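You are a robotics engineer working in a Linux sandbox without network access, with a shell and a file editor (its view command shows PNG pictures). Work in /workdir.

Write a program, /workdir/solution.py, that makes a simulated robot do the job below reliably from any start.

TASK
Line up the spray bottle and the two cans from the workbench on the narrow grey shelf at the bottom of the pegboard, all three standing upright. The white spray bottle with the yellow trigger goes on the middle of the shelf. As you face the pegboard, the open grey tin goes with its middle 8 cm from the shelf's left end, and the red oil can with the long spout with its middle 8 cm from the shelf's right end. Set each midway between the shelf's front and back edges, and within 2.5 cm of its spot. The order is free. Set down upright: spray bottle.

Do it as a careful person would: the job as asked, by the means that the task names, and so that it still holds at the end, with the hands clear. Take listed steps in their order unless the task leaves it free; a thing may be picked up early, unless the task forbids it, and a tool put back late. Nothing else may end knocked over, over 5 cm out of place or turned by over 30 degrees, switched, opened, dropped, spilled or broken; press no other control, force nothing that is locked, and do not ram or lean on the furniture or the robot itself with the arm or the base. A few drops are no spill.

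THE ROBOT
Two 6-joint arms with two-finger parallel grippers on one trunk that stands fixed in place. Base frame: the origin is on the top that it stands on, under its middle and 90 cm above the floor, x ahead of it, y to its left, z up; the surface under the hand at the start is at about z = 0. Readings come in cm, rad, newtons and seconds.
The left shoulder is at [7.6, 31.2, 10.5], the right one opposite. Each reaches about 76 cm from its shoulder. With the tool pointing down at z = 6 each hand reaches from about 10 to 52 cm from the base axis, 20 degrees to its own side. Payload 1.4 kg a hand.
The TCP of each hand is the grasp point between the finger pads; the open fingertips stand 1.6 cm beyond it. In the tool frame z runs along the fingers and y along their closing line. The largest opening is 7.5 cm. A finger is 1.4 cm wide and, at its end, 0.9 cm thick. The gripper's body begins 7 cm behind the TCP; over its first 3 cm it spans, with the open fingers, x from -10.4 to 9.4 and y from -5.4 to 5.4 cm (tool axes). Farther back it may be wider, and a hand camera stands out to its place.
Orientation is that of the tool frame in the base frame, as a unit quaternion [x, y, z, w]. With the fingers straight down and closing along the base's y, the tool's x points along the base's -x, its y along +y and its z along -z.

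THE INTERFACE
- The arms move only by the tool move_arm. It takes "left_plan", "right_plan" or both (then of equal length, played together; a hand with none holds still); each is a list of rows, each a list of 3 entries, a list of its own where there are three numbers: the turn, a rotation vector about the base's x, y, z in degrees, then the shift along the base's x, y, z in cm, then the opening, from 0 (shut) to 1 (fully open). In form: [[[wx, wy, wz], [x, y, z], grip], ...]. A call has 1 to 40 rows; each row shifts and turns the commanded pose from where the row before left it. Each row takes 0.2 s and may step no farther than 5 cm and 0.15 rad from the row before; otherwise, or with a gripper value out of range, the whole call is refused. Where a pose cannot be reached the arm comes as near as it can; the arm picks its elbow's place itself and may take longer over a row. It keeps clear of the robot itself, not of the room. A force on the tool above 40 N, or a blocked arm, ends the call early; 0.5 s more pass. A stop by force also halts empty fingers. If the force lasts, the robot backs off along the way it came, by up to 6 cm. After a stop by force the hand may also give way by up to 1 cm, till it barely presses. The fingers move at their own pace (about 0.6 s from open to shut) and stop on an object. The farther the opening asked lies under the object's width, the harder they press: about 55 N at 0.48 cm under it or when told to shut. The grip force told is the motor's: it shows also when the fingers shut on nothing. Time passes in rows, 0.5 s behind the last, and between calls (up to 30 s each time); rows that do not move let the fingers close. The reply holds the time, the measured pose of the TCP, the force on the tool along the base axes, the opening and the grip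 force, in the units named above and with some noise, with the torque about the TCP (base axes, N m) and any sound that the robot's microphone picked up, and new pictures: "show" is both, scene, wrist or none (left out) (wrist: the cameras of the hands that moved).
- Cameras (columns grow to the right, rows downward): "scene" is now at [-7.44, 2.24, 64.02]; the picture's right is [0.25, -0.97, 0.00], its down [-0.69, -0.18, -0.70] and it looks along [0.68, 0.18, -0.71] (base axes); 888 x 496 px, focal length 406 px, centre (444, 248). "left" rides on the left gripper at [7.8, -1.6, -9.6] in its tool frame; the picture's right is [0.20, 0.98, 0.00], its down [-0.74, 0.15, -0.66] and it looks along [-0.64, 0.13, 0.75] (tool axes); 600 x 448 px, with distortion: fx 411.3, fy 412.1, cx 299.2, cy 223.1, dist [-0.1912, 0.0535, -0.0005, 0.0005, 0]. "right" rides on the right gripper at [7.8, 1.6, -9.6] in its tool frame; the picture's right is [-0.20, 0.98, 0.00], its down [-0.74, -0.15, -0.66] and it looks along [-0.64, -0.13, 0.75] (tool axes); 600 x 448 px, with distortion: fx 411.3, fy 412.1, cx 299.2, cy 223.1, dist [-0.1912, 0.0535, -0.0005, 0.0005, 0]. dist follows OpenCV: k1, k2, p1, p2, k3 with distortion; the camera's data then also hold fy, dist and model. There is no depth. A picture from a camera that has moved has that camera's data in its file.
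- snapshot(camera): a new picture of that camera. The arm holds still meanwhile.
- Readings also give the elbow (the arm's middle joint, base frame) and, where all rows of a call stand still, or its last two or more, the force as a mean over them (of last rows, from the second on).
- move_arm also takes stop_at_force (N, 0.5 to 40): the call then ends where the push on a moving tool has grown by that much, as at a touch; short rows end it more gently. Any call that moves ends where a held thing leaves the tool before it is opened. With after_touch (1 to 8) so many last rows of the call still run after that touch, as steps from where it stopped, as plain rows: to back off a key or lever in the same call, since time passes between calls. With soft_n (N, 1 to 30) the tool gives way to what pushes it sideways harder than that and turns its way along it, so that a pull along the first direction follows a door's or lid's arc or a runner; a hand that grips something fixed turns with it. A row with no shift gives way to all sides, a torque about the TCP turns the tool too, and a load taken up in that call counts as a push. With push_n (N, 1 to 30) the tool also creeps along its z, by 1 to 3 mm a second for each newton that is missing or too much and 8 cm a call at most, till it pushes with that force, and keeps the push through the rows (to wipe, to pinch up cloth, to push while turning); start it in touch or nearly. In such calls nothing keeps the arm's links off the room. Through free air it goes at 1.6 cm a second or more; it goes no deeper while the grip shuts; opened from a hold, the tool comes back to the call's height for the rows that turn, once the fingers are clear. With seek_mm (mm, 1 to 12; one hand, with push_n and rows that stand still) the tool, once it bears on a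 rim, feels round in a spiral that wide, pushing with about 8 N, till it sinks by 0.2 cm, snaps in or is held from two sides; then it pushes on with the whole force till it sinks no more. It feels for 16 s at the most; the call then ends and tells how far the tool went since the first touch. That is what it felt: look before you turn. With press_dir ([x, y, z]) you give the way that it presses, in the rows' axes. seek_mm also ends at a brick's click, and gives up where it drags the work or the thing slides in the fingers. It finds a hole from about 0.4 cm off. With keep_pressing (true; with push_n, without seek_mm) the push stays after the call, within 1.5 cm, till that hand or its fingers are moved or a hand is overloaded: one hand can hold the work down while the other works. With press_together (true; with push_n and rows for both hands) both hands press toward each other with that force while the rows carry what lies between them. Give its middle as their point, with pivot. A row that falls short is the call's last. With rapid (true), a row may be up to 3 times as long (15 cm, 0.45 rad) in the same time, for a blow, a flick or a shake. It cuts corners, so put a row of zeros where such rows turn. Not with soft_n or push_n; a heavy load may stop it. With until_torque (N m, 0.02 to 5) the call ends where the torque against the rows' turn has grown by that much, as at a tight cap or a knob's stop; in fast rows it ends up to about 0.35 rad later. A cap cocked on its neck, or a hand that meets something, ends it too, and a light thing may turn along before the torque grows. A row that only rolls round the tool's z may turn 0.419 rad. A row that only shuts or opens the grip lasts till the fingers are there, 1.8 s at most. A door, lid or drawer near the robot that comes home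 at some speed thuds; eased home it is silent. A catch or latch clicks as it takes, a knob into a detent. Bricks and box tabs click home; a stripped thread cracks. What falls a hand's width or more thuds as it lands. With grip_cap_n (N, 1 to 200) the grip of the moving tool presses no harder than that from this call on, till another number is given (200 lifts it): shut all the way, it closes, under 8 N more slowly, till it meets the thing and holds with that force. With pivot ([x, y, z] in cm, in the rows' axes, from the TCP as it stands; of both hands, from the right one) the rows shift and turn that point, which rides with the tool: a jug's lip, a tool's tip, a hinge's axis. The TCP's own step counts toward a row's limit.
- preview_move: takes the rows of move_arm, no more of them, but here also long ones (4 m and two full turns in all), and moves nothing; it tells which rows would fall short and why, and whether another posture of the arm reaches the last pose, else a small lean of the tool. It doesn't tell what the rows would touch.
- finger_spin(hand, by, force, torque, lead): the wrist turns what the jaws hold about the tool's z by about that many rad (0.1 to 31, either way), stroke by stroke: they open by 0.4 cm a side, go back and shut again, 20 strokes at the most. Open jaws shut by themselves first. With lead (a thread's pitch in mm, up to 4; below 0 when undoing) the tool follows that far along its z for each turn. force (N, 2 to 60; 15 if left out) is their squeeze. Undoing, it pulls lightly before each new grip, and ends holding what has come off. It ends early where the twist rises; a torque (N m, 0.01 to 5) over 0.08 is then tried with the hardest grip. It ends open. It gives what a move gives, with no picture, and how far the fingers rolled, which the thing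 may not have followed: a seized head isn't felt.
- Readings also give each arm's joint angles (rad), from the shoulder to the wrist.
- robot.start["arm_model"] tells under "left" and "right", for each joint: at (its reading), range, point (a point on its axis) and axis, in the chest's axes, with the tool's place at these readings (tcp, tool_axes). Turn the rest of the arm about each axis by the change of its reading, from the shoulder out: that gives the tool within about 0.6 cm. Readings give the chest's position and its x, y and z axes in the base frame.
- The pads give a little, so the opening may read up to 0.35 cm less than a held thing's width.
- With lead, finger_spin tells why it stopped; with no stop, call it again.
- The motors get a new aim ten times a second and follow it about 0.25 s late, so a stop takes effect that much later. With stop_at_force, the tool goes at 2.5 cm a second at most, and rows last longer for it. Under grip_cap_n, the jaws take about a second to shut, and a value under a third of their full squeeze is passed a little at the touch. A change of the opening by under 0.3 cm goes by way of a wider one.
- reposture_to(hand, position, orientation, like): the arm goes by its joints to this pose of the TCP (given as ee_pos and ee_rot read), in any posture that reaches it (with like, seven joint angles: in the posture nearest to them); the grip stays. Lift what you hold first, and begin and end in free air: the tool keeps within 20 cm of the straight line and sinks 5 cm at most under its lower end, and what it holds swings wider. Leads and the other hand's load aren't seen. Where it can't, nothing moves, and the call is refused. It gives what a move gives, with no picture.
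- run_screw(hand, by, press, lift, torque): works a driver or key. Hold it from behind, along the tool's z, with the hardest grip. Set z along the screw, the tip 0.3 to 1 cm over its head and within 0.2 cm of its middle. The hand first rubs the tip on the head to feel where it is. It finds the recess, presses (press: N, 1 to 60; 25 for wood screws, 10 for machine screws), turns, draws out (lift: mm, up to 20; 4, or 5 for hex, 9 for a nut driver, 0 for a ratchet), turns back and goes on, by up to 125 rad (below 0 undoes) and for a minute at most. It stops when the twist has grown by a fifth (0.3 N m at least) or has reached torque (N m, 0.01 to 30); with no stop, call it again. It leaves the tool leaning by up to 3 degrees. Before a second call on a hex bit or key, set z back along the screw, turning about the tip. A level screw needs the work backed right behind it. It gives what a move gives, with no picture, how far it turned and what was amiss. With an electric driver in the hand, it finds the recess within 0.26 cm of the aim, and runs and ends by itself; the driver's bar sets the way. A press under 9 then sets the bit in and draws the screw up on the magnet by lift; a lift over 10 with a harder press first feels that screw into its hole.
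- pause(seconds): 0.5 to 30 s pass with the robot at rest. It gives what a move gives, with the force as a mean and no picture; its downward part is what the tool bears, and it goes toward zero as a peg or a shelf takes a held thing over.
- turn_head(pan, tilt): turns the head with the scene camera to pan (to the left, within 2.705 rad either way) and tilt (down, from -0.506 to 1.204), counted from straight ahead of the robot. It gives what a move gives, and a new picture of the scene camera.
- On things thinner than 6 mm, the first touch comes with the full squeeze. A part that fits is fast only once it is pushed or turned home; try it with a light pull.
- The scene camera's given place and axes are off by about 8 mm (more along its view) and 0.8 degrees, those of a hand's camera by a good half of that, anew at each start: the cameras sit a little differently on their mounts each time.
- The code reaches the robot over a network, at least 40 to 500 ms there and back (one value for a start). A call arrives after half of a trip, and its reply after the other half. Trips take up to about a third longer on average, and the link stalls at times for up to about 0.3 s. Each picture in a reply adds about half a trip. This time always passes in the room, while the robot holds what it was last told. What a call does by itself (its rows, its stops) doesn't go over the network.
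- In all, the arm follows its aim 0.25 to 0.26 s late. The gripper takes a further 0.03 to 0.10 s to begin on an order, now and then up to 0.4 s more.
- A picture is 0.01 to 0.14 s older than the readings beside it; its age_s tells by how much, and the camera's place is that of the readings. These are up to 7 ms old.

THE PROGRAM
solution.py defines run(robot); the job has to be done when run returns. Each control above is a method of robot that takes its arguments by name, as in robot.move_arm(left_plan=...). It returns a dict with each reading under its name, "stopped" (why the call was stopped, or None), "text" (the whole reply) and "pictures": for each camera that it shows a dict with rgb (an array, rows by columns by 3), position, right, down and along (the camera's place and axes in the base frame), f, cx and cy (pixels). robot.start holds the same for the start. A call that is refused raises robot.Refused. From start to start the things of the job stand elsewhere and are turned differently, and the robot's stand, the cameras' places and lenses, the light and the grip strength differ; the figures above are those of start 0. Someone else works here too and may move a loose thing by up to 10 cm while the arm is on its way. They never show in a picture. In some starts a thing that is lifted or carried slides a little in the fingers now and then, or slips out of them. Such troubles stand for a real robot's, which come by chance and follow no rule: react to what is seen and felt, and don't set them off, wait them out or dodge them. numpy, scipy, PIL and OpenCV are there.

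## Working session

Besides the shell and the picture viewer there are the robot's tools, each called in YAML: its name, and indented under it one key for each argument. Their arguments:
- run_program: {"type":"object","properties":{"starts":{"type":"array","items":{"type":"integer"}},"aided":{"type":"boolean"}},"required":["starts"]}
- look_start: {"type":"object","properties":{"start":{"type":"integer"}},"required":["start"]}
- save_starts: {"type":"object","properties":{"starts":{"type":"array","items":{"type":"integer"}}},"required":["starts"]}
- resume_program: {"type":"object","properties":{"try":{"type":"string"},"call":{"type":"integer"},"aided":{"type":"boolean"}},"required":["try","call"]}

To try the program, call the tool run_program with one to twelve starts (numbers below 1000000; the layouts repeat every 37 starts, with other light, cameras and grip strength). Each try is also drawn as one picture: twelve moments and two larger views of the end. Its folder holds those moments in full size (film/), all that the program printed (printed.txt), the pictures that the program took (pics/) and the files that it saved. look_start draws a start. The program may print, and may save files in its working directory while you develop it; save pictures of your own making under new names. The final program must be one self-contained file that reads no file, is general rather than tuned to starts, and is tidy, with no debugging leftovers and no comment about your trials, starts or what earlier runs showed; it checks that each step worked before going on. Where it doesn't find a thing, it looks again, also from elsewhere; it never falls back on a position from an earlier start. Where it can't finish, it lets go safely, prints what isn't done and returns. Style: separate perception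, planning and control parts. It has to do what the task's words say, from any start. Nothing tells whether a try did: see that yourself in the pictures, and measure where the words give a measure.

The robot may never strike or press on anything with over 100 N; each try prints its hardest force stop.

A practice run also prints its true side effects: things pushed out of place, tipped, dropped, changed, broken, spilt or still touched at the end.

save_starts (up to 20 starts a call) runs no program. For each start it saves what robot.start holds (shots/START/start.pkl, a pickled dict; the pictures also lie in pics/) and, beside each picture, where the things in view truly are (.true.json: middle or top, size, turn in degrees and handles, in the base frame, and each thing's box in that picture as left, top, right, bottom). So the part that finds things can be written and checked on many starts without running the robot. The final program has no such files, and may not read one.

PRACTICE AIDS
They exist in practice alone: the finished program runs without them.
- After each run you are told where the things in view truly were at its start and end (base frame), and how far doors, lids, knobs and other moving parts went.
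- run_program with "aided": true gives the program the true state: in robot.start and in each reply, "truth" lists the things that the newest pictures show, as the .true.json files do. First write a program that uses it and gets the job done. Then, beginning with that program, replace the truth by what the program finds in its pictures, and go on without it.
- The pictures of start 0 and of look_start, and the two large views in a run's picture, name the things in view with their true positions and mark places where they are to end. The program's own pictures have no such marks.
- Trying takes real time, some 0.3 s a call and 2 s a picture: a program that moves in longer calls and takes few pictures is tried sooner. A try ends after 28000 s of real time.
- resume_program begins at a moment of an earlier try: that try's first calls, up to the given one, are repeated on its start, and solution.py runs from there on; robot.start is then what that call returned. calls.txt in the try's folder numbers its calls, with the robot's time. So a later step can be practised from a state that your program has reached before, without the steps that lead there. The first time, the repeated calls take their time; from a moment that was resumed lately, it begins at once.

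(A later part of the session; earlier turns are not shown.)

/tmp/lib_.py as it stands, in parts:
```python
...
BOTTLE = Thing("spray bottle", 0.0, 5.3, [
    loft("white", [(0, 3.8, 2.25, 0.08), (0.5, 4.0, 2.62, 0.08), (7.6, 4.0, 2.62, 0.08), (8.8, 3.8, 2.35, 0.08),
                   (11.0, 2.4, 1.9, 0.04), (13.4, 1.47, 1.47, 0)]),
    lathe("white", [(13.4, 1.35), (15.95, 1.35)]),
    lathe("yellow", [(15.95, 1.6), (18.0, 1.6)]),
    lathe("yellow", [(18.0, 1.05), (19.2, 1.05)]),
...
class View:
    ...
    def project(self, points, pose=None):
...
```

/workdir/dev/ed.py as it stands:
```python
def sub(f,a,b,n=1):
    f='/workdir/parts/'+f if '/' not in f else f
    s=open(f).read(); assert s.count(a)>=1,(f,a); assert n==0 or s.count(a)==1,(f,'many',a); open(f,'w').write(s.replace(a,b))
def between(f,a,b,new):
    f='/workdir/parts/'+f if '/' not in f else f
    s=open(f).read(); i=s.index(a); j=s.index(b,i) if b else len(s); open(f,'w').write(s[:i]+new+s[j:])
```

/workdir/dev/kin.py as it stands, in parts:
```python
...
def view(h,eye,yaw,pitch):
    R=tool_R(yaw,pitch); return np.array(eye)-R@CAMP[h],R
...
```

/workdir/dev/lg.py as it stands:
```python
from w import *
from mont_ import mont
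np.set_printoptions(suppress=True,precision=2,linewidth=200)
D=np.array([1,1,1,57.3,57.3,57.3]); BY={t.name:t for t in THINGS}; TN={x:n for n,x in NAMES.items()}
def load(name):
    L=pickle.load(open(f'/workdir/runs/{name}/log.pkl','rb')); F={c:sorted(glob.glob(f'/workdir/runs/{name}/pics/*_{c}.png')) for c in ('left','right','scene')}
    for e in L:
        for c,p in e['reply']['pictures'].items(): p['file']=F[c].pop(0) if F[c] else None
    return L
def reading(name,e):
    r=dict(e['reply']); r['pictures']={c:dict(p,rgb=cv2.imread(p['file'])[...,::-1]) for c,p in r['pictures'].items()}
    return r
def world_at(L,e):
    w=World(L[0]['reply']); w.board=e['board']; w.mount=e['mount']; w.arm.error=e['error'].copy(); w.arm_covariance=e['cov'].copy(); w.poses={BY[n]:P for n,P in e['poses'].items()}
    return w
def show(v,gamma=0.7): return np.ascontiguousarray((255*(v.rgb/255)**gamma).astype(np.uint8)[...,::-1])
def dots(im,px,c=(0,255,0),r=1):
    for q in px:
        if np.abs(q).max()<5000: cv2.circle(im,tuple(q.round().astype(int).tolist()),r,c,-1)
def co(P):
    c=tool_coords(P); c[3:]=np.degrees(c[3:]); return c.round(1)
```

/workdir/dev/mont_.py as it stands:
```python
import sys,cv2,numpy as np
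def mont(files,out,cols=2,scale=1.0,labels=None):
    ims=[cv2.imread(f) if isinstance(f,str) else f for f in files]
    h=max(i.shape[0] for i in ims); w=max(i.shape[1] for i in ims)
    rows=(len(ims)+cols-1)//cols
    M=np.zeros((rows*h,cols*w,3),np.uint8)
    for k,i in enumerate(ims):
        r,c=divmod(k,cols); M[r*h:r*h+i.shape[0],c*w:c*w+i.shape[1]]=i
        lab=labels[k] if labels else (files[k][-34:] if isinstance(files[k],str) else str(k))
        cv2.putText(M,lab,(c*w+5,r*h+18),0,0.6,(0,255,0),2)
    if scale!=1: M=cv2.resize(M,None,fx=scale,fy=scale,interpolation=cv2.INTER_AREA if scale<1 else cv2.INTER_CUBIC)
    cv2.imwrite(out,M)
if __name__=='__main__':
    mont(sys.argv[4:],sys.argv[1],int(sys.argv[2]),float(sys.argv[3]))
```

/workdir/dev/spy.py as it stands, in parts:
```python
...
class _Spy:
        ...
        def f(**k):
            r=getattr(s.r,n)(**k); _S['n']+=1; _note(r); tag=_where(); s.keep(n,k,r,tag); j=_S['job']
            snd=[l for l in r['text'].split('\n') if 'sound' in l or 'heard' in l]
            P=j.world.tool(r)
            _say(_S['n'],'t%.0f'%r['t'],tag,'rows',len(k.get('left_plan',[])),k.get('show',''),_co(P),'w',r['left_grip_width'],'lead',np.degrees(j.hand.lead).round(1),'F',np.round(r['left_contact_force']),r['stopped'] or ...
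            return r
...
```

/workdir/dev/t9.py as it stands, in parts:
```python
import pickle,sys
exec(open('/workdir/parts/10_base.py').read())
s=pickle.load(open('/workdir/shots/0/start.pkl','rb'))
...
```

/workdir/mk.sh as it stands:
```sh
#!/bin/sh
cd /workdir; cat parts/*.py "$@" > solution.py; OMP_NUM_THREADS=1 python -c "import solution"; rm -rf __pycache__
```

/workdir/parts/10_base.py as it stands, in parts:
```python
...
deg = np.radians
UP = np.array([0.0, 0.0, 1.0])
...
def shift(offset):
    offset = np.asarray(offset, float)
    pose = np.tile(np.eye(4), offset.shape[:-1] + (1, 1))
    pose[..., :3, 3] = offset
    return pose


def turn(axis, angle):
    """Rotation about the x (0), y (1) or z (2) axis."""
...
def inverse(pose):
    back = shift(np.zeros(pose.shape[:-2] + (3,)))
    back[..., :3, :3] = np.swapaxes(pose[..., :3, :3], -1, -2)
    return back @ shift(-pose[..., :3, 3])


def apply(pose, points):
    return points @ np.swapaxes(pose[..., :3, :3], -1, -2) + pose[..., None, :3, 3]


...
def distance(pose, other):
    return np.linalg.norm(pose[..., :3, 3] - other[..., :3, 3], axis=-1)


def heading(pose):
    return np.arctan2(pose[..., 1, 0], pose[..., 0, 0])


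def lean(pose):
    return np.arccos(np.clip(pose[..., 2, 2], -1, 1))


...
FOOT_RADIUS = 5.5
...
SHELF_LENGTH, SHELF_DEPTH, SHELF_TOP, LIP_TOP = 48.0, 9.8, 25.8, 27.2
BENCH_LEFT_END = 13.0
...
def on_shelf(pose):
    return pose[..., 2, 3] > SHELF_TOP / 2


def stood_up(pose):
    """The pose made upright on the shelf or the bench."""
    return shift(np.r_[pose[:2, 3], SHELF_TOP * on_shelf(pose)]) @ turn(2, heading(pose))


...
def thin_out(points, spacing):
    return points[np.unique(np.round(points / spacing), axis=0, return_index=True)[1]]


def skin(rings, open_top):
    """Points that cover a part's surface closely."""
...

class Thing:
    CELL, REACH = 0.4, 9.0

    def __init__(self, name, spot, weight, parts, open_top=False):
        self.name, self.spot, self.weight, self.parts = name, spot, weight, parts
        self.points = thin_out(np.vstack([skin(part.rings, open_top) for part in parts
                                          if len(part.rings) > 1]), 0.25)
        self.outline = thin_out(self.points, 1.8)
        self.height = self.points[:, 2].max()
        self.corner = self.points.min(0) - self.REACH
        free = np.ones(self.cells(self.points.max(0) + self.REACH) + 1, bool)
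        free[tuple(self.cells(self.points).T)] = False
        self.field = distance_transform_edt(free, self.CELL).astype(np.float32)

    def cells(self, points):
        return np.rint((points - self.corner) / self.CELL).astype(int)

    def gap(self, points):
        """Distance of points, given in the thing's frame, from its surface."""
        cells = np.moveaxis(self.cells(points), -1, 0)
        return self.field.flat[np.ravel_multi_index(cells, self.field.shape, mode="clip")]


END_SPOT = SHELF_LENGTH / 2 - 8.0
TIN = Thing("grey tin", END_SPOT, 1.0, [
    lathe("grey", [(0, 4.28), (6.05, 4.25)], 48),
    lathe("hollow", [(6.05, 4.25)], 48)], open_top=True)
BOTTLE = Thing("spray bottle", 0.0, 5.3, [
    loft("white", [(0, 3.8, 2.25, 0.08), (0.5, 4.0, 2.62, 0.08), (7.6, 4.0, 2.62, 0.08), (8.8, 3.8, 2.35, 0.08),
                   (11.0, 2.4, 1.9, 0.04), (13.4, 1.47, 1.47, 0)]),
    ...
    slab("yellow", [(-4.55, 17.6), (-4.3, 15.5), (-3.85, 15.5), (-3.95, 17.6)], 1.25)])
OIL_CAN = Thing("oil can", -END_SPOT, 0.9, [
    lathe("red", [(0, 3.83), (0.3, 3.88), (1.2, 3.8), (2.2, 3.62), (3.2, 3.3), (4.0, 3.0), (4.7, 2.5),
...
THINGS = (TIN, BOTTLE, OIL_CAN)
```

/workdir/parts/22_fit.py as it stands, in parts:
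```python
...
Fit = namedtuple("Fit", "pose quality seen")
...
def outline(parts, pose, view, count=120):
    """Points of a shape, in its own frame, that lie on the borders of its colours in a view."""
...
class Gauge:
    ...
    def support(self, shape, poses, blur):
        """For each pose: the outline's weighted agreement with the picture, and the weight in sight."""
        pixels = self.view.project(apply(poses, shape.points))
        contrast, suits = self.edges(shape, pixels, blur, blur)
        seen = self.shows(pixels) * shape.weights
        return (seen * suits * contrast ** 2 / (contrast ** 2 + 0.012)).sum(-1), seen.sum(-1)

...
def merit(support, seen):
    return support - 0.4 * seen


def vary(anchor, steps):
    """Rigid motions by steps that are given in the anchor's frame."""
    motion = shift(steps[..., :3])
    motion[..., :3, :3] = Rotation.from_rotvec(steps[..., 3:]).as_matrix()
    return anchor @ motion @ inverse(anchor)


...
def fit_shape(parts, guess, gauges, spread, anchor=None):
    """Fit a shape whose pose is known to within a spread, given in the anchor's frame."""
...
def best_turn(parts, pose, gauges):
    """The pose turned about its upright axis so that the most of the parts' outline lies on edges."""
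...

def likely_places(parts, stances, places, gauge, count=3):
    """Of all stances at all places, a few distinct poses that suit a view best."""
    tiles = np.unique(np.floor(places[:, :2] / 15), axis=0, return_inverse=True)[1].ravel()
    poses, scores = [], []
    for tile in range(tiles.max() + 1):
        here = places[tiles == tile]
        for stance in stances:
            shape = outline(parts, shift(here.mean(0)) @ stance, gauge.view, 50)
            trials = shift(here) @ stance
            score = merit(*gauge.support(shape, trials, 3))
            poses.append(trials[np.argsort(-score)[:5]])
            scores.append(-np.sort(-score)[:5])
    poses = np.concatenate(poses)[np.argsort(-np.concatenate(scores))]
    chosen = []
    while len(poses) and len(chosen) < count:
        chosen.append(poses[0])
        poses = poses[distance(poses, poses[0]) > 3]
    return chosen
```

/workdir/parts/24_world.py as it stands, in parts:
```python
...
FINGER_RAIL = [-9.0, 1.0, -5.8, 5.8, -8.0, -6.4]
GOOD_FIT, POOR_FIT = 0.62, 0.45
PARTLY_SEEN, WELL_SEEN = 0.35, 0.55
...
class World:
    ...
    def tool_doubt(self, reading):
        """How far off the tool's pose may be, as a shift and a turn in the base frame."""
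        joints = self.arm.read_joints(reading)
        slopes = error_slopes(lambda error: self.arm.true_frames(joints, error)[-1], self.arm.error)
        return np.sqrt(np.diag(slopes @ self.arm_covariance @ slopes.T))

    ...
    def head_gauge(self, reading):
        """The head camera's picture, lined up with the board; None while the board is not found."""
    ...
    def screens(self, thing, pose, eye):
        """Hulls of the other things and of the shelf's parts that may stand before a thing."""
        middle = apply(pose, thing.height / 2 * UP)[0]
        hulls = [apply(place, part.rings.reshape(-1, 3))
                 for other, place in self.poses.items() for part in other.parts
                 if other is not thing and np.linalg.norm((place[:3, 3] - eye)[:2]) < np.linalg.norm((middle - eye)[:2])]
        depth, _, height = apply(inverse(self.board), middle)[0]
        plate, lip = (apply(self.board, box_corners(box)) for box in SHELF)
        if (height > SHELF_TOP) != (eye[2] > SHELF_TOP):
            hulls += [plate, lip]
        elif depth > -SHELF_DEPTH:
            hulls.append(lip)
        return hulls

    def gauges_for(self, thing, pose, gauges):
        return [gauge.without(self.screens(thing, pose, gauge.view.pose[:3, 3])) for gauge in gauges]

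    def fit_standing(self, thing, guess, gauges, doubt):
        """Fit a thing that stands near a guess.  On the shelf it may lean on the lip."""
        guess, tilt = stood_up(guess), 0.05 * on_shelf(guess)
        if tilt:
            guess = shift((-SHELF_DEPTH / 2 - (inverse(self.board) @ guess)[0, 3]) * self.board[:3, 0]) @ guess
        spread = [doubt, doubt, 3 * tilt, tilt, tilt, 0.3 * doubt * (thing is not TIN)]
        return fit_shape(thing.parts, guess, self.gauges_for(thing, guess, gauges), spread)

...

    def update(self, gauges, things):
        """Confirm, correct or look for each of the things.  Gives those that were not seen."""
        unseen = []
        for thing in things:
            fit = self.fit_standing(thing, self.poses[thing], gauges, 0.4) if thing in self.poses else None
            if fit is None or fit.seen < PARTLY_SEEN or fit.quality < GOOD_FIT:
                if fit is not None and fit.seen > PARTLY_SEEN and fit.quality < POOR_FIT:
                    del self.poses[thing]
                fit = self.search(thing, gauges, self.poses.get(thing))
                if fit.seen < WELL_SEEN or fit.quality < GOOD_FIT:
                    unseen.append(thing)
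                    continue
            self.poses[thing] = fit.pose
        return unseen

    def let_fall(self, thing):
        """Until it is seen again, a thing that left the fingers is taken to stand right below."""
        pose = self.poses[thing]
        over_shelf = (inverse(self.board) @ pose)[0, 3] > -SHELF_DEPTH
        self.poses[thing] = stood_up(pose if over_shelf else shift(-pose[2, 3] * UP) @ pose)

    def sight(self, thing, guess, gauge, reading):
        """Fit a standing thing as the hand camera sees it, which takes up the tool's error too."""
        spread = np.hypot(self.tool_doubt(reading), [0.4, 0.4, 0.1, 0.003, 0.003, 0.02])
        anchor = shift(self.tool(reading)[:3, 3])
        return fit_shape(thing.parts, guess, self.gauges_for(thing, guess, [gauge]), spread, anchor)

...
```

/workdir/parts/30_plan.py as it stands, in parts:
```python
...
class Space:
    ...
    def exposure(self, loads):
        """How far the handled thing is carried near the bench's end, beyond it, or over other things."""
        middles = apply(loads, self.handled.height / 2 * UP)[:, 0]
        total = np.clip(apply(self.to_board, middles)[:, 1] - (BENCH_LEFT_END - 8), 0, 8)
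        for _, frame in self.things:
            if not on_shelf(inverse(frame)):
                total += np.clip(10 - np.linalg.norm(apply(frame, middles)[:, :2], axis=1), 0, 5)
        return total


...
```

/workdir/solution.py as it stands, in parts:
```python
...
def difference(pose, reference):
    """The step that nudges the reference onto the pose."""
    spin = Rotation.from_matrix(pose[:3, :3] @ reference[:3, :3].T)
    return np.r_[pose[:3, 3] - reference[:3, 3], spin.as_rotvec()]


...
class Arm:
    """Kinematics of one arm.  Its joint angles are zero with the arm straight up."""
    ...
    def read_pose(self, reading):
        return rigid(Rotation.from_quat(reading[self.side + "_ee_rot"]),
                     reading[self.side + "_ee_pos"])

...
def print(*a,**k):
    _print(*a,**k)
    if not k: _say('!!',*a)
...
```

```bash
cd /workdir/dev; OMP_NUM_THREADS=1 python - <<'EOF'
from lg import *
L=load('016_start32'); a,b=L[130]['command'],L[131]['command']
print(co(a),co(b))
d=(L[131]['reply']); arm=Arm(L[0]['reply'],'left'); print(co(arm.read_pose(L[130]['reply'])),co(arm.read_pose(L[131]['reply'])), co(L[132]['command']))
s=difference(L[132]['command'],L[130]['command']); print(s*D)
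open('/workdir/solution.py','w').write('''
import numpy as np
def run(robot):
    s=np.array(%r)
    for k in range(10):
        r=robot.move_arm(left_plan=[[(np.degrees(s[3:])/20).tolist(),(s[:3]/20).tolist(),0.0]]*2,show='both')
        t=[x for x in r['truth'] if 'bottle' in x['name'] and 'trigger' not in x['name']]
        print(k,r['t'],r['left_ee_pos'],r['left_grip_width'],r['left_grasp_force'],r['stopped'],[(x['centre'],x['tilt']) for x in t])
        if r['left_grip_width']<.2: break
'''%s.tolist())
EOF
```

```text
[ 34.7  16.5  30.6   5.9  -3.8 -12.1] [ 34.7  16.5  30.6   5.9  -3.8 -12.1]
[35.  16.6 29.3  6.5 -0.4 -9.6] [ 33.4  22.1  37.3  17.2  -3.4 -11.3] [ 33.2  22.1  37.4  17.3  -3.5 -11.4]
[-1.52  5.56  6.83  0.14  0.79 11.38]
```

resume_program:
  try: "016_start32"
  call: 130
  aided: true

```text
start 32: the program ran to its end; ended at 326 s after 9 calls; force stops 0; side effects: spray tipped; picture: runs/017_start32/film.png
truly, at the start (base frame, cm): degreaser spray bottle middle [48.2, 9.2, 11.2], turned 0.0 degrees; pegboard shelf top [52.7, 27.0, 25.8], turned -90.0 degrees; nut tin middle [33.3, 24.2, 3.0], turned 8.0 degrees; oil can middle [41.2, -6.2, 9.4], turned -84.0 degrees; clogged sanding disc middle [30.0, -24.5, 0.1], turned -60.0 degrees; bench scale middle [47.3, -40.0, 0.9], turned -90.0 degrees; bench scale tare button middle [38.7, -45.5, 1.9], slid to -0.0 (shut 0.0, open 0.2); socket switch middle [58.4, -45.5, 18.7], turned to -7.0 degrees (shut -7.0, open 7.0); degreaser spray bottle trigger middle [45.1, 9.2, 18.0], turned to -0.0 degrees (shut 0.0, open 20.0); blue backing pad middle [47.3, -37.0, 55.0], turned 30.0 degrees
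truly, at the end (base frame, cm): degreaser spray bottle middle [14.7, 13.5, 2.4], turned -64.0 degrees; nut tin middle [52.5, 42.8, 28.8], turned 60.0 degrees; oil can middle [53.0, 11.0, 35.2], turned -55.0 degrees; clogged sanding disc middle [30.0, -24.5, 0.1], turned -60.0 degrees; bench scale middle [47.3, -40.0, 0.9], turned -90.0 degrees; bench scale tare button middle [38.7, -45.5, 1.9], slid to -0.0 (shut 0.0, open 0.2); socket switch middle [58.4, -45.5, 18.7], turned to -7.0 degrees (shut -7.0, open 7.0); spanner middle [55.8, 10.6, 57.2], turned 168.0 degrees; degreaser spray bottle trigger middle [7.2, 13.3, 2.0], turned to -0.0 degrees (shut 0.0, open 20.0)
truly, parts that move: bench scale tare button slides from 0 (shut) to 2 (open) mm: -0 at the start, -0 to -0 on the way, -0 at the end; socket switch turns from -7 (shut) to 7 (open) degrees: -7 at the start, -7 to -7 on the way, -7 at the end; degreaser spray bottle trigger turns from 0 (shut) to 20 (open) degrees: -0 at the start, -0 to -0 on the way, -0 at the end
0 310.4 [34.86, 17.17, 29.98] 2.4 54.9 None [([35.7, 17.2, 19.9], 2)]
1 312.2 [34.63, 17.76, 30.65] 2.4 54.4 None [([35.5, 17.8, 20.6], 2)]
2 314.0 [34.47, 18.49, 31.31] 2.4 55.0 None [([35.3, 18.5, 21.3], 2)]
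3 315.8 [34.23, 19.0, 31.94] 2.4 54.8 None [([35.1, 19.0, 21.9], 2)]
4 317.8 [34.19, 19.59, 32.77] 2.4 54.9 None [([35.0, 19.6, 22.7], 2)]
5 319.5 [34.04, 20.11, 33.37] 2.4 55.2 None [([34.9, 20.2, 23.4], 2)]
6 321.3 [33.83, 20.73, 34.09] 2.4 55.0 None [([34.6, 20.8, 24.1], 2)]
7 323.1 [33.63, 21.25, 34.9] 2.4 55.3 None [([34.4, 21.3, 24.9], 2)]
8 324.9 [33.38, 21.63, 36.5] 0.03 42.0 None [([19.3, 17.3, 5.0], 82)]
```

```bash
cd /workdir; ./mk.sh dev/spy.py; cd dev; OMP_NUM_THREADS=1 python - <<'EOF'
from lg import *
ims=[]
for name in ('016_start29','016_start32'):
    L=load(name); E=[e for e in L if e['n']>136 and e['n']<152 and e['call']=='turn_head']
    print(name,[(e['n'],e['reply']['head pan, tilt']) for e in E], L[-1]['truth']['degreaser spray bottle'], L[-1]['truth'].get('degreaser spray bottle trigger'))
    ims.append(E[1]['reply']['pictures']['scene']['file'])
mont(ims,'/workdir/v/a.png',2,0.9)
EOF
```

```text
016_start29 [(143, [-0.398, 0.801]), (144, [0.351, 1.002]), (145, [-0.002, 0.698]), (146, [0.698, 0.698]), (147, [0.351, 0.45]), (148, [0.351, 0.7])] {'name': 'degreaser spray bottle', 'centre': [32.1, 40.9, 1.8], 'size': [9.9, 5.2, 22.5], 'yaw': -4.0, 'tilt': 101, 'foot_top_z': [-3.1, 6.8], 'n': 346} {'name': 'degreaser spray bottle trigger', 'centre': [29.6, 47.8, 0.4], 'handles': [[28.9, 47.3, 0.5]], 'moves': 'turns', 'axis': [-0.02, 0.2, 0.98], 'pivot': [30.2, 50.0, -0.1], 'now': -0.0, 'shut_open': [0.0, 20.0], 'n': 338}
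016_start32 [(146, [-0.398, 0.798]), (147, [0.351, 1.002]), (148, [0.002, 0.702]), (149, [0.698, 0.7]), (150, [0.351, 0.45]), (151, [0.351, 0.7])] {'name': 'degreaser spray bottle', 'centre': [15.0, 16.1, 4.1], 'size': [9.9, 5.2, 22.5], 'yaw': 17.0, 'tilt': 85, 'foot_top_z': [-1.7, 10.0], 'n': 349} {'name': 'degreaser spray bottle trigger', 'centre': [8.3, 14.0, 1.7], 'handles': [[8.7, 14.1, 0.9]], 'moves': 'turns', 'axis': [0.3, -0.95, 0.01], 'pivot': [6.2, 13.3, 2.3], 'now': -0.0, 'shut_open': [0.0, 20.0], 'n': 132}
```

View /workdir/v/a.png

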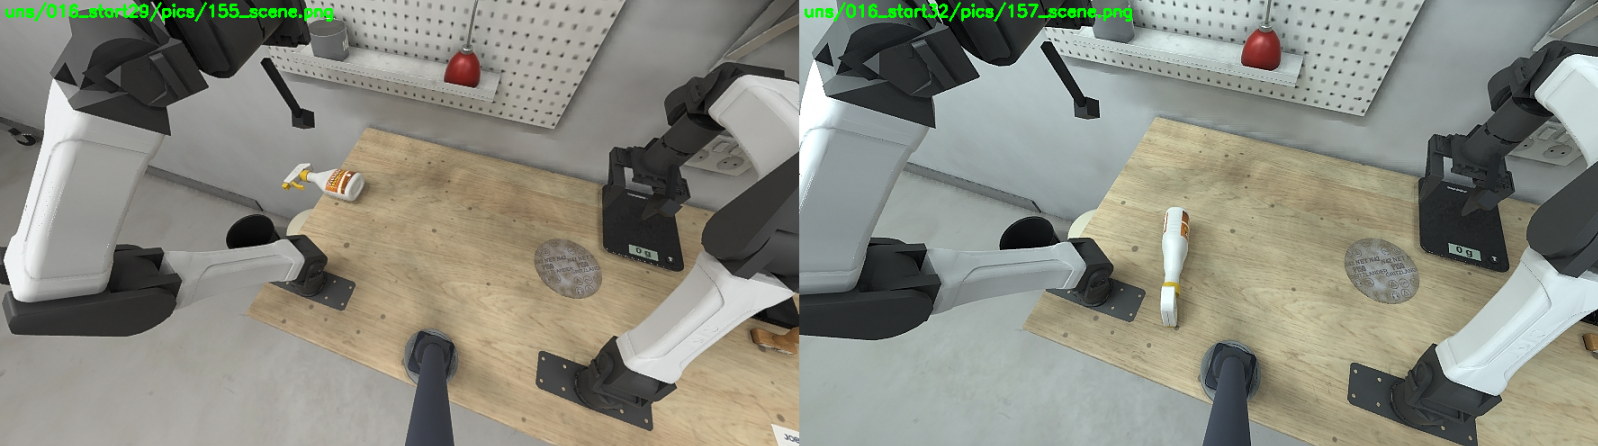

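```bash
cd /workdir/dev; cat > z6.py <<'EOF'
from lg import *
for d in sorted(sum((glob.glob('/workdir/runs/%s_start*'%p) for p in sys.argv[1:]),[])):
    name=d.split('/')[-1]; L=load(name); out=[]; held=False
    for a,e in zip(L[1:],L[2:]+L[-1:]):
        if a['grip'] is not None and a['thing']==BOTTLE.name:
            if not held: c=co(a['grasp']); s='(%.1f z%.0f p%.0f)'%(c[0],c[2],c[5]); held=True; top=0
            top=max(top,a['truth']['degreaser spray bottle']['centre'][2]-11.2); w=a['reply']['left_grip_width']
            if e['grip'] is None: out.append(s+(' OUT>%.0f tilt%d'%(top,L[min(e['n']+3,len(L)-1)]['truth']['degreaser spray bottle']['tilt']) if w<.2 else '')); held=False
    print(name[2:],*out,end=' | ')
EOF
OMP_NUM_THREADS=1 python z6.py 013 015 016
```

```text
3_start12 (-2.0 z21 p-0) OUT>0 tilt0 (-0.8 z21 p-0) | 3_start14 (-0.8 z21 p-0) | 3_start28 (0.4 z21 p45) (-0.8 z21 p-0) | 3_start3 (-0.8 z21 p45) (-0.8 z21 p-0) | 3_start34 (-0.8 z21 p45) (-0.8 z21 p-0) | 3_start6 (-0.8 z21 p45) (-0.8 z21 p-0) | 5_start1 (-0.8 z21 p10) OUT>2 tilt0 (-0.8 z21 p10) | 5_start11 (-0.8 z21 p-0) OUT>0 tilt0 (-0.8 z21 p-0) | 5_start15 (-0.8 z21 p-0) OUT>0 tilt0 (-0.8 z21 p-0) OUT>2 tilt0 | 5_start17 (-0.8 z21 p-0) | 5_start18 (-2.0 z21 p-0) | 5_start19 (-0.8 z21 p-0) | 5_start2 (-0.8 z21 p-0) | 5_start20 (-0.8 z21 p-0) | 5_start21 | 5_start4 (-0.8 z21 p-0) | 5_start8 (-0.8 z21 p-0) | 5_start9 | 6_start15 (-0.8 z21 p-0) OUT>2 tilt0 (-0.8 z21 p-0) | 6_start21 (-2.0 z21 p-0) | 6_start23 (-0.8 z21 p-0) | 6_start24 (-0.8 z21 p-0) | 6_start25 (-0.8 z21 p-0) | 6_start26 (-2.0 z21 p-0) | 6_start27 (-0.8 z21 p-0) | 6_start29 (-3.2 z21 p-10) OUT>9 tilt101 | 6_start30 (-2.0 z21 p10) | 6_start31 (-0.8 z21 p-0) | 6_start32 (-2.0 z21 p-10) OUT>8 tilt85 | 6_start9 (-0.8 z21 p-0) |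 
```

```bash
cd /workdir; mkdir -p dev/bak; cp -r parts dev/bak/parts_016; cd dev; cat > /tmp/e.py <<'EOF'
from ed import *
# ---- models
sub('10_base.py','''def stood_up(pose):
    """The pose made upright on the shelf or the bench."""
    return shift(np.r_[pose[:2, 3], SHELF_TOP * on_shelf(pose)]) @ turn(2, heading(pose))
''','''def standing(pose):
    return lean(pose) < deg(45)


def surface_under(poses):
    """The places on the shelf or the bench under poses."""
    places = poses[..., :3, 3].copy()
    places[..., 2] = SHELF_TOP * on_shelf(poses)
    return shift(places)


def stood_up(pose):
    """The pose made upright on the shelf or the bench."""
    return surface_under(pose) @ turn(2, heading(pose))
''')
between('10_base.py','class Thing:','    def cells(self, points):','''class Thing:
    """A thing of the job: its spot along the shelf, weight, centre of mass, shape and ways to lie."""

    CELL, REACH = 0.4, 9.0

    def __init__(self, name, spot, weight, balance, rolls, parts, open_top=False):
        self.name, self.spot, self.weight, self.parts = name, spot, weight, parts
        self.points = thin_out(np.vstack([skin(part.rings, open_top) for part in parts
                                          if len(part.rings) > 1]), 0.25)
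        self.outline = thin_out(self.points, 1.8)
        self.height = self.points[:, 2].max()
        self.middle = self.height / 2 * UP
        self.corner = self.points.min(0) - self.REACH
        free = np.ones(self.cells(self.points.max(0) + self.REACH) + 1, bool)
        free[tuple(self.cells(self.points).T)] = False
        self.field = distance_transform_edt(free, self.CELL).astype(np.float32)
        self.lying = np.array([self.on_side(deg(roll), balance) for roll in rolls])

    def lowered(self, poses):
        """The poses, moved up or down till the thing just touches z = 0."""
        return shift(-apply(poses, self.points)[..., 2].min(-1)[..., None] * UP) @ poses

    def on_side(self, roll, balance):
        """How the thing comes to lie with its middle over the origin, at a roll about its axis."""
        poses = self.lowered(turn(1, deg(np.arange(80, 125))) @ turn(2, roll))
        pose = poses[np.argmin(apply(poses, balance * UP)[:, 0, 2])]
        return shift(-apply(pose, self.middle)[0] * [1, 1, 0]) @ pose

''')
sub('10_base.py','END_SPOT, 1.0, [','END_SPOT, 1.0, 2.5, [0], [')
sub('10_base.py','0.0, 5.3, [','0.0, 5.3, 7.0, [0, 90, 180, 270], [')
sub('10_base.py','-END_SPOT, 0.9, [','-END_SPOT, 0.9, 2.8, range(0, 360, 60), [')
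sub('24_world.py','apply(pose, thing.height / 2 * UP)[0]','apply(pose, thing.middle)[0]')
sub('30_plan.py','self.handled.height / 2 * UP','self.handled.middle')
# ---- world
between('24_world.py','    def fit_standing(self','    def update(self','''    def settled(self, thing, pose):
        """The pose in which a thing rests, standing or lying, if it is near a given one."""
        if standing(pose):
            return stood_up(pose)
        points = apply(pose, thing.points)
        beyond = apply(inverse(self.board), points)[:, 1] > BENCH_LEFT_END
        return shift(-points[beyond == beyond.min(), 2].min() * UP) @ pose

    def fit_resting(self, thing, guess, gauges, doubt):
        """Fit a thing that rests near a guess.  On the shelf it may lean on the lip."""
        guess = anchor = self.settled(thing, guess)
        spread = [doubt, doubt, 0, 0, 0, 0.3 * doubt * (thing is not TIN)]
        if not standing(guess):
            anchor = shift(apply(guess, thing.middle)[0]) @ turn(2, heading(guess @ turn(1, -np.pi / 2)))
            spread = [doubt, doubt, 0.3, 0.25 * doubt * (thing is not TIN), 0.06, 0.12 * doubt]
        elif on_shelf(guess):
            depth = (inverse(self.board) @ guess)[0, 3]
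            guess = anchor = shift((-SHELF_DEPTH / 2 - depth) * self.board[:3, 0]) @ guess
            spread[2:5] = 0.15, 0.05, 0.05
        return fit_shape(thing.parts, guess, self.gauges_for(thing, guess, gauges), spread, anchor)

    def bench_places(self, spacing):
        x, y = np.mgrid[-56:-1:spacing, -50:BENCH_LEFT_END + 3:spacing].reshape(2, -1)
        places = apply(self.board, np.c_[x, y, 0 * x])
        return places[(np.linalg.norm(places - self.arm.foot, axis=1) > 2 * FOOT_RADIUS) & (places[:, 0] > 3)]

    def search_standing(self, thing, gauges, near=None):
        """The best fit of a thing that stands on the bench or on the shelf, anywhere or near a pose."""
        along = np.arange(2 - SHELF_LENGTH / 2, SHELF_LENGTH / 2 - 1)
        shelf = apply(self.board, np.c_[0 * along - SHELF_DEPTH / 2, along, 0 * along + SHELF_TOP])
        stances = turn(2, deg(np.arange(0, 360, 45 if thing is BOTTLE else 360)))
        fits = [Fit(np.eye(4), 0.0, 0.0)]
        for places, count in ((self.bench_places(1.0), 3), (shelf, 1)):
            if near is not None:
                places = places[np.linalg.norm(places - near[:3, 3], axis=1) < 12]
            fits += [self.fit_resting(thing, guess, gauges, 0.7) for gauge in gauges if len(places)
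                     for guess in likely_places(thing.parts, stances, places, gauge, count)]
        best = max(fits, key=worth)
        if thing is TIN or best.quality < POOR_FIT:
            return best
        turned = best_turn(thing.parts[2:], best.pose, self.gauges_for(thing, best.pose, gauges))
        return self.fit_resting(thing, turned, gauges, 0.3)

    def search_lying(self, thing, gauges):
        """The best fit of a thing that has fallen over on the bench."""
        stances = (turn(2, deg(np.arange(0, 360, 10)))[:, None] @ thing.lying).reshape(-1, 4, 4)
        fits = [self.fit_resting(thing, guess, gauges, 0.9) for gauge in gauges
                for guess in likely_places(thing.parts, stances, self.bench_places(1.5), gauge, 6, blur=5)]
        return self.fit_resting(thing, max(fits, key=worth).pose, gauges, 0.5)

    def search(self, thing, gauges):
        """Look for a thing near where it was, or, if that is not known, everywhere and in any stance."""
        fit = self.search_standing(thing, gauges, self.poses.get(thing))
        if thing in self.poses or (fit.quality > SURE_FIT and fit.seen > WELL_SEEN):
            return fit
        return max(fit, self.search_lying(thing, gauges), key=worth)

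''')
sub('24_world.py','self.fit_standing(thing, self.poses[thing], gauges, 0.4)','self.fit_resting(thing, self.poses[thing], gauges, 0.4)')
sub('24_world.py','self.search(thing, gauges, self.poses.get(thing))\n                if fit.seen','self.search(thing, gauges)\n                if fit.seen')
sub('24_world.py','GOOD_FIT, POOR_FIT = 0.62, 0.45','SURE_FIT, GOOD_FIT, POOR_FIT = 0.72, 0.62, 0.45')
sub('24_world.py','''is taken to stand right below."""''','''is taken to rest right below."""''')
sub('24_world.py','''stood_up(pose if over_shelf else''','''self.settled(thing, pose if over_shelf else''')
sub('24_world.py','''        """Fit a standing thing as the hand camera sees it, which takes up the tool's error too."""
        spread = np.hypot(self.tool_doubt(reading), [0.4, 0.4, 0.1, 0.003, 0.003, 0.02])
''','''        """Fit a resting thing as the hand camera sees it, which takes up the tool's error too."""
        doubt = [0.4, 0.4, 0.1, 0.003, 0.003, 0.02] if standing(guess) else [0.6, 0.6, 0.3, 0.04, 0.04, 0.04]
        spread = np.hypot(self.tool_doubt(reading), doubt)
''')
sub('22_fit.py','''def vary(anchor, steps):''','''def worth(fit):
    return merit(fit.quality * fit.seen, fit.seen)


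def vary(anchor, steps):''')
sub('22_fit.py','def likely_places(parts, stances, places, gauge, count=3):','def likely_places(parts, stances, places, gauge, count, blur=3):')
sub('22_fit.py','gauge.support(shape, trials, 3)','gauge.support(shape, trials, blur)')
sub('22_fit.py','poses = poses[distance(poses, poses[0]) > 3]','poses = poses[(distance(poses, poses[0]) > 3) | (np.abs(poses[:, 2, :3] - poses[0, 2, :3]).max(1) > 0.5)]')
EOF
PYTHONPATH=. python /tmp/e.py; sed -i 's/fit_standing/fit_resting/' spy.py ex.sh; cat > z7.py <<'EOF'
from lg import *
for th in THINGS:
    print(th.name,[(np.degrees(lean(P)).round(),apply(P,th.middle)[0,2].round(1)) for P in th.lying])
ims=[]
for name,ns in (('016_start29',(144,135)),('016_start32',(147,138))):
  L=load(name)
  for n in ns:
    e=[x for x in L if x['n']>=n and 'scene' in x['reply']['pictures']][0]; r=reading(name,e); w=world_at(L,e); g=w.head_gauge(r); w.poses.pop(BOTTLE,None)
    t=time.time(); s=w.search_standing(BOTTLE,[g]); t1=time.time(); f=w.search_lying(BOTTLE,[g])
    print(name,e['n'],'standing q%.2f s%.2f'%s[1:],'lying q%.2f s%.2f'%f[1:],'%.1f %.1f'%(t1-t,time.time()-t1),apply(f.pose,[[-.8,0,11.15]]),np.degrees(lean(f.pose)),f.pose[2,:3],e['truth']['degreaser spray bottle']['centre'])
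    im=show(g.view); o=outline(BOTTLE.parts,f.pose,g.view); c=g.view.project(apply(f.pose,BOTTLE.middle))[0]
    u,v=np.clip(c,[100,100],[788,396]).astype(int); im=cv2.resize(im[v-100:v+100,u-100:u+100],None,fx=2,fy=2); dots(im,(g.view.project(apply(f.pose,o.points))-[u-100,v-100])*2+.5); ims.append(im)
mont(ims,'/workdir/v/a.png',4,0.9)
EOF
OMP_NUM_THREADS=1 python z7.py
```

```text
grey tin [(np.float64(80.0), np.float64(4.7))]
spray bottle [(np.float64(80.0), np.float64(5.8)), (np.float64(80.0), np.float64(4.4)), (np.float64(80.0), np.float64(5.8)), (np.float64(80.0), np.float64(4.4))]
oil can [(np.float64(80.0), np.float64(5.4)), (np.float64(80.0), np.float64(5.4)), (np.float64(80.0), np.float64(5.4)), (np.float64(80.0), np.float64(5.4)), (np.float64(80.0), np.float64(5.4)), (np.float64(80.0), np.float64(5.4))]
016_start29 144 standing q0.00 s0.00 lying q0.47 s0.80 1.8 15.3 [[19.67 38.62  4.46]] 79.9354281050723 [0.89 0.41 0.17] [32.1, 40.9, 1.8]
016_start29 136 standing q0.46 s0.33 lying q0.73 s0.20 1.9 15.7 [[20.46 38.5   6.08]] 78.88080702592286 [-0.93 -0.31  0.19] [32.1, 40.9, 1.8]
016_start32 147 standing q0.50 s0.32 lying q0.78 s1.00 2.5 16.8 [[14.41 16.11  4.5 ]] 84.07471393664001 [ 0.99 -0.    0.1 ] [15.0, 16.1, 4.1]
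016_start32 139 standing q0.00 s0.00 lying q0.80 s0.84 1.6 17.6 [[14.32 16.04  4.55]] 83.45283515890893 [0.99 0.03 0.11] [15.0, 16.1, 4.1]
```

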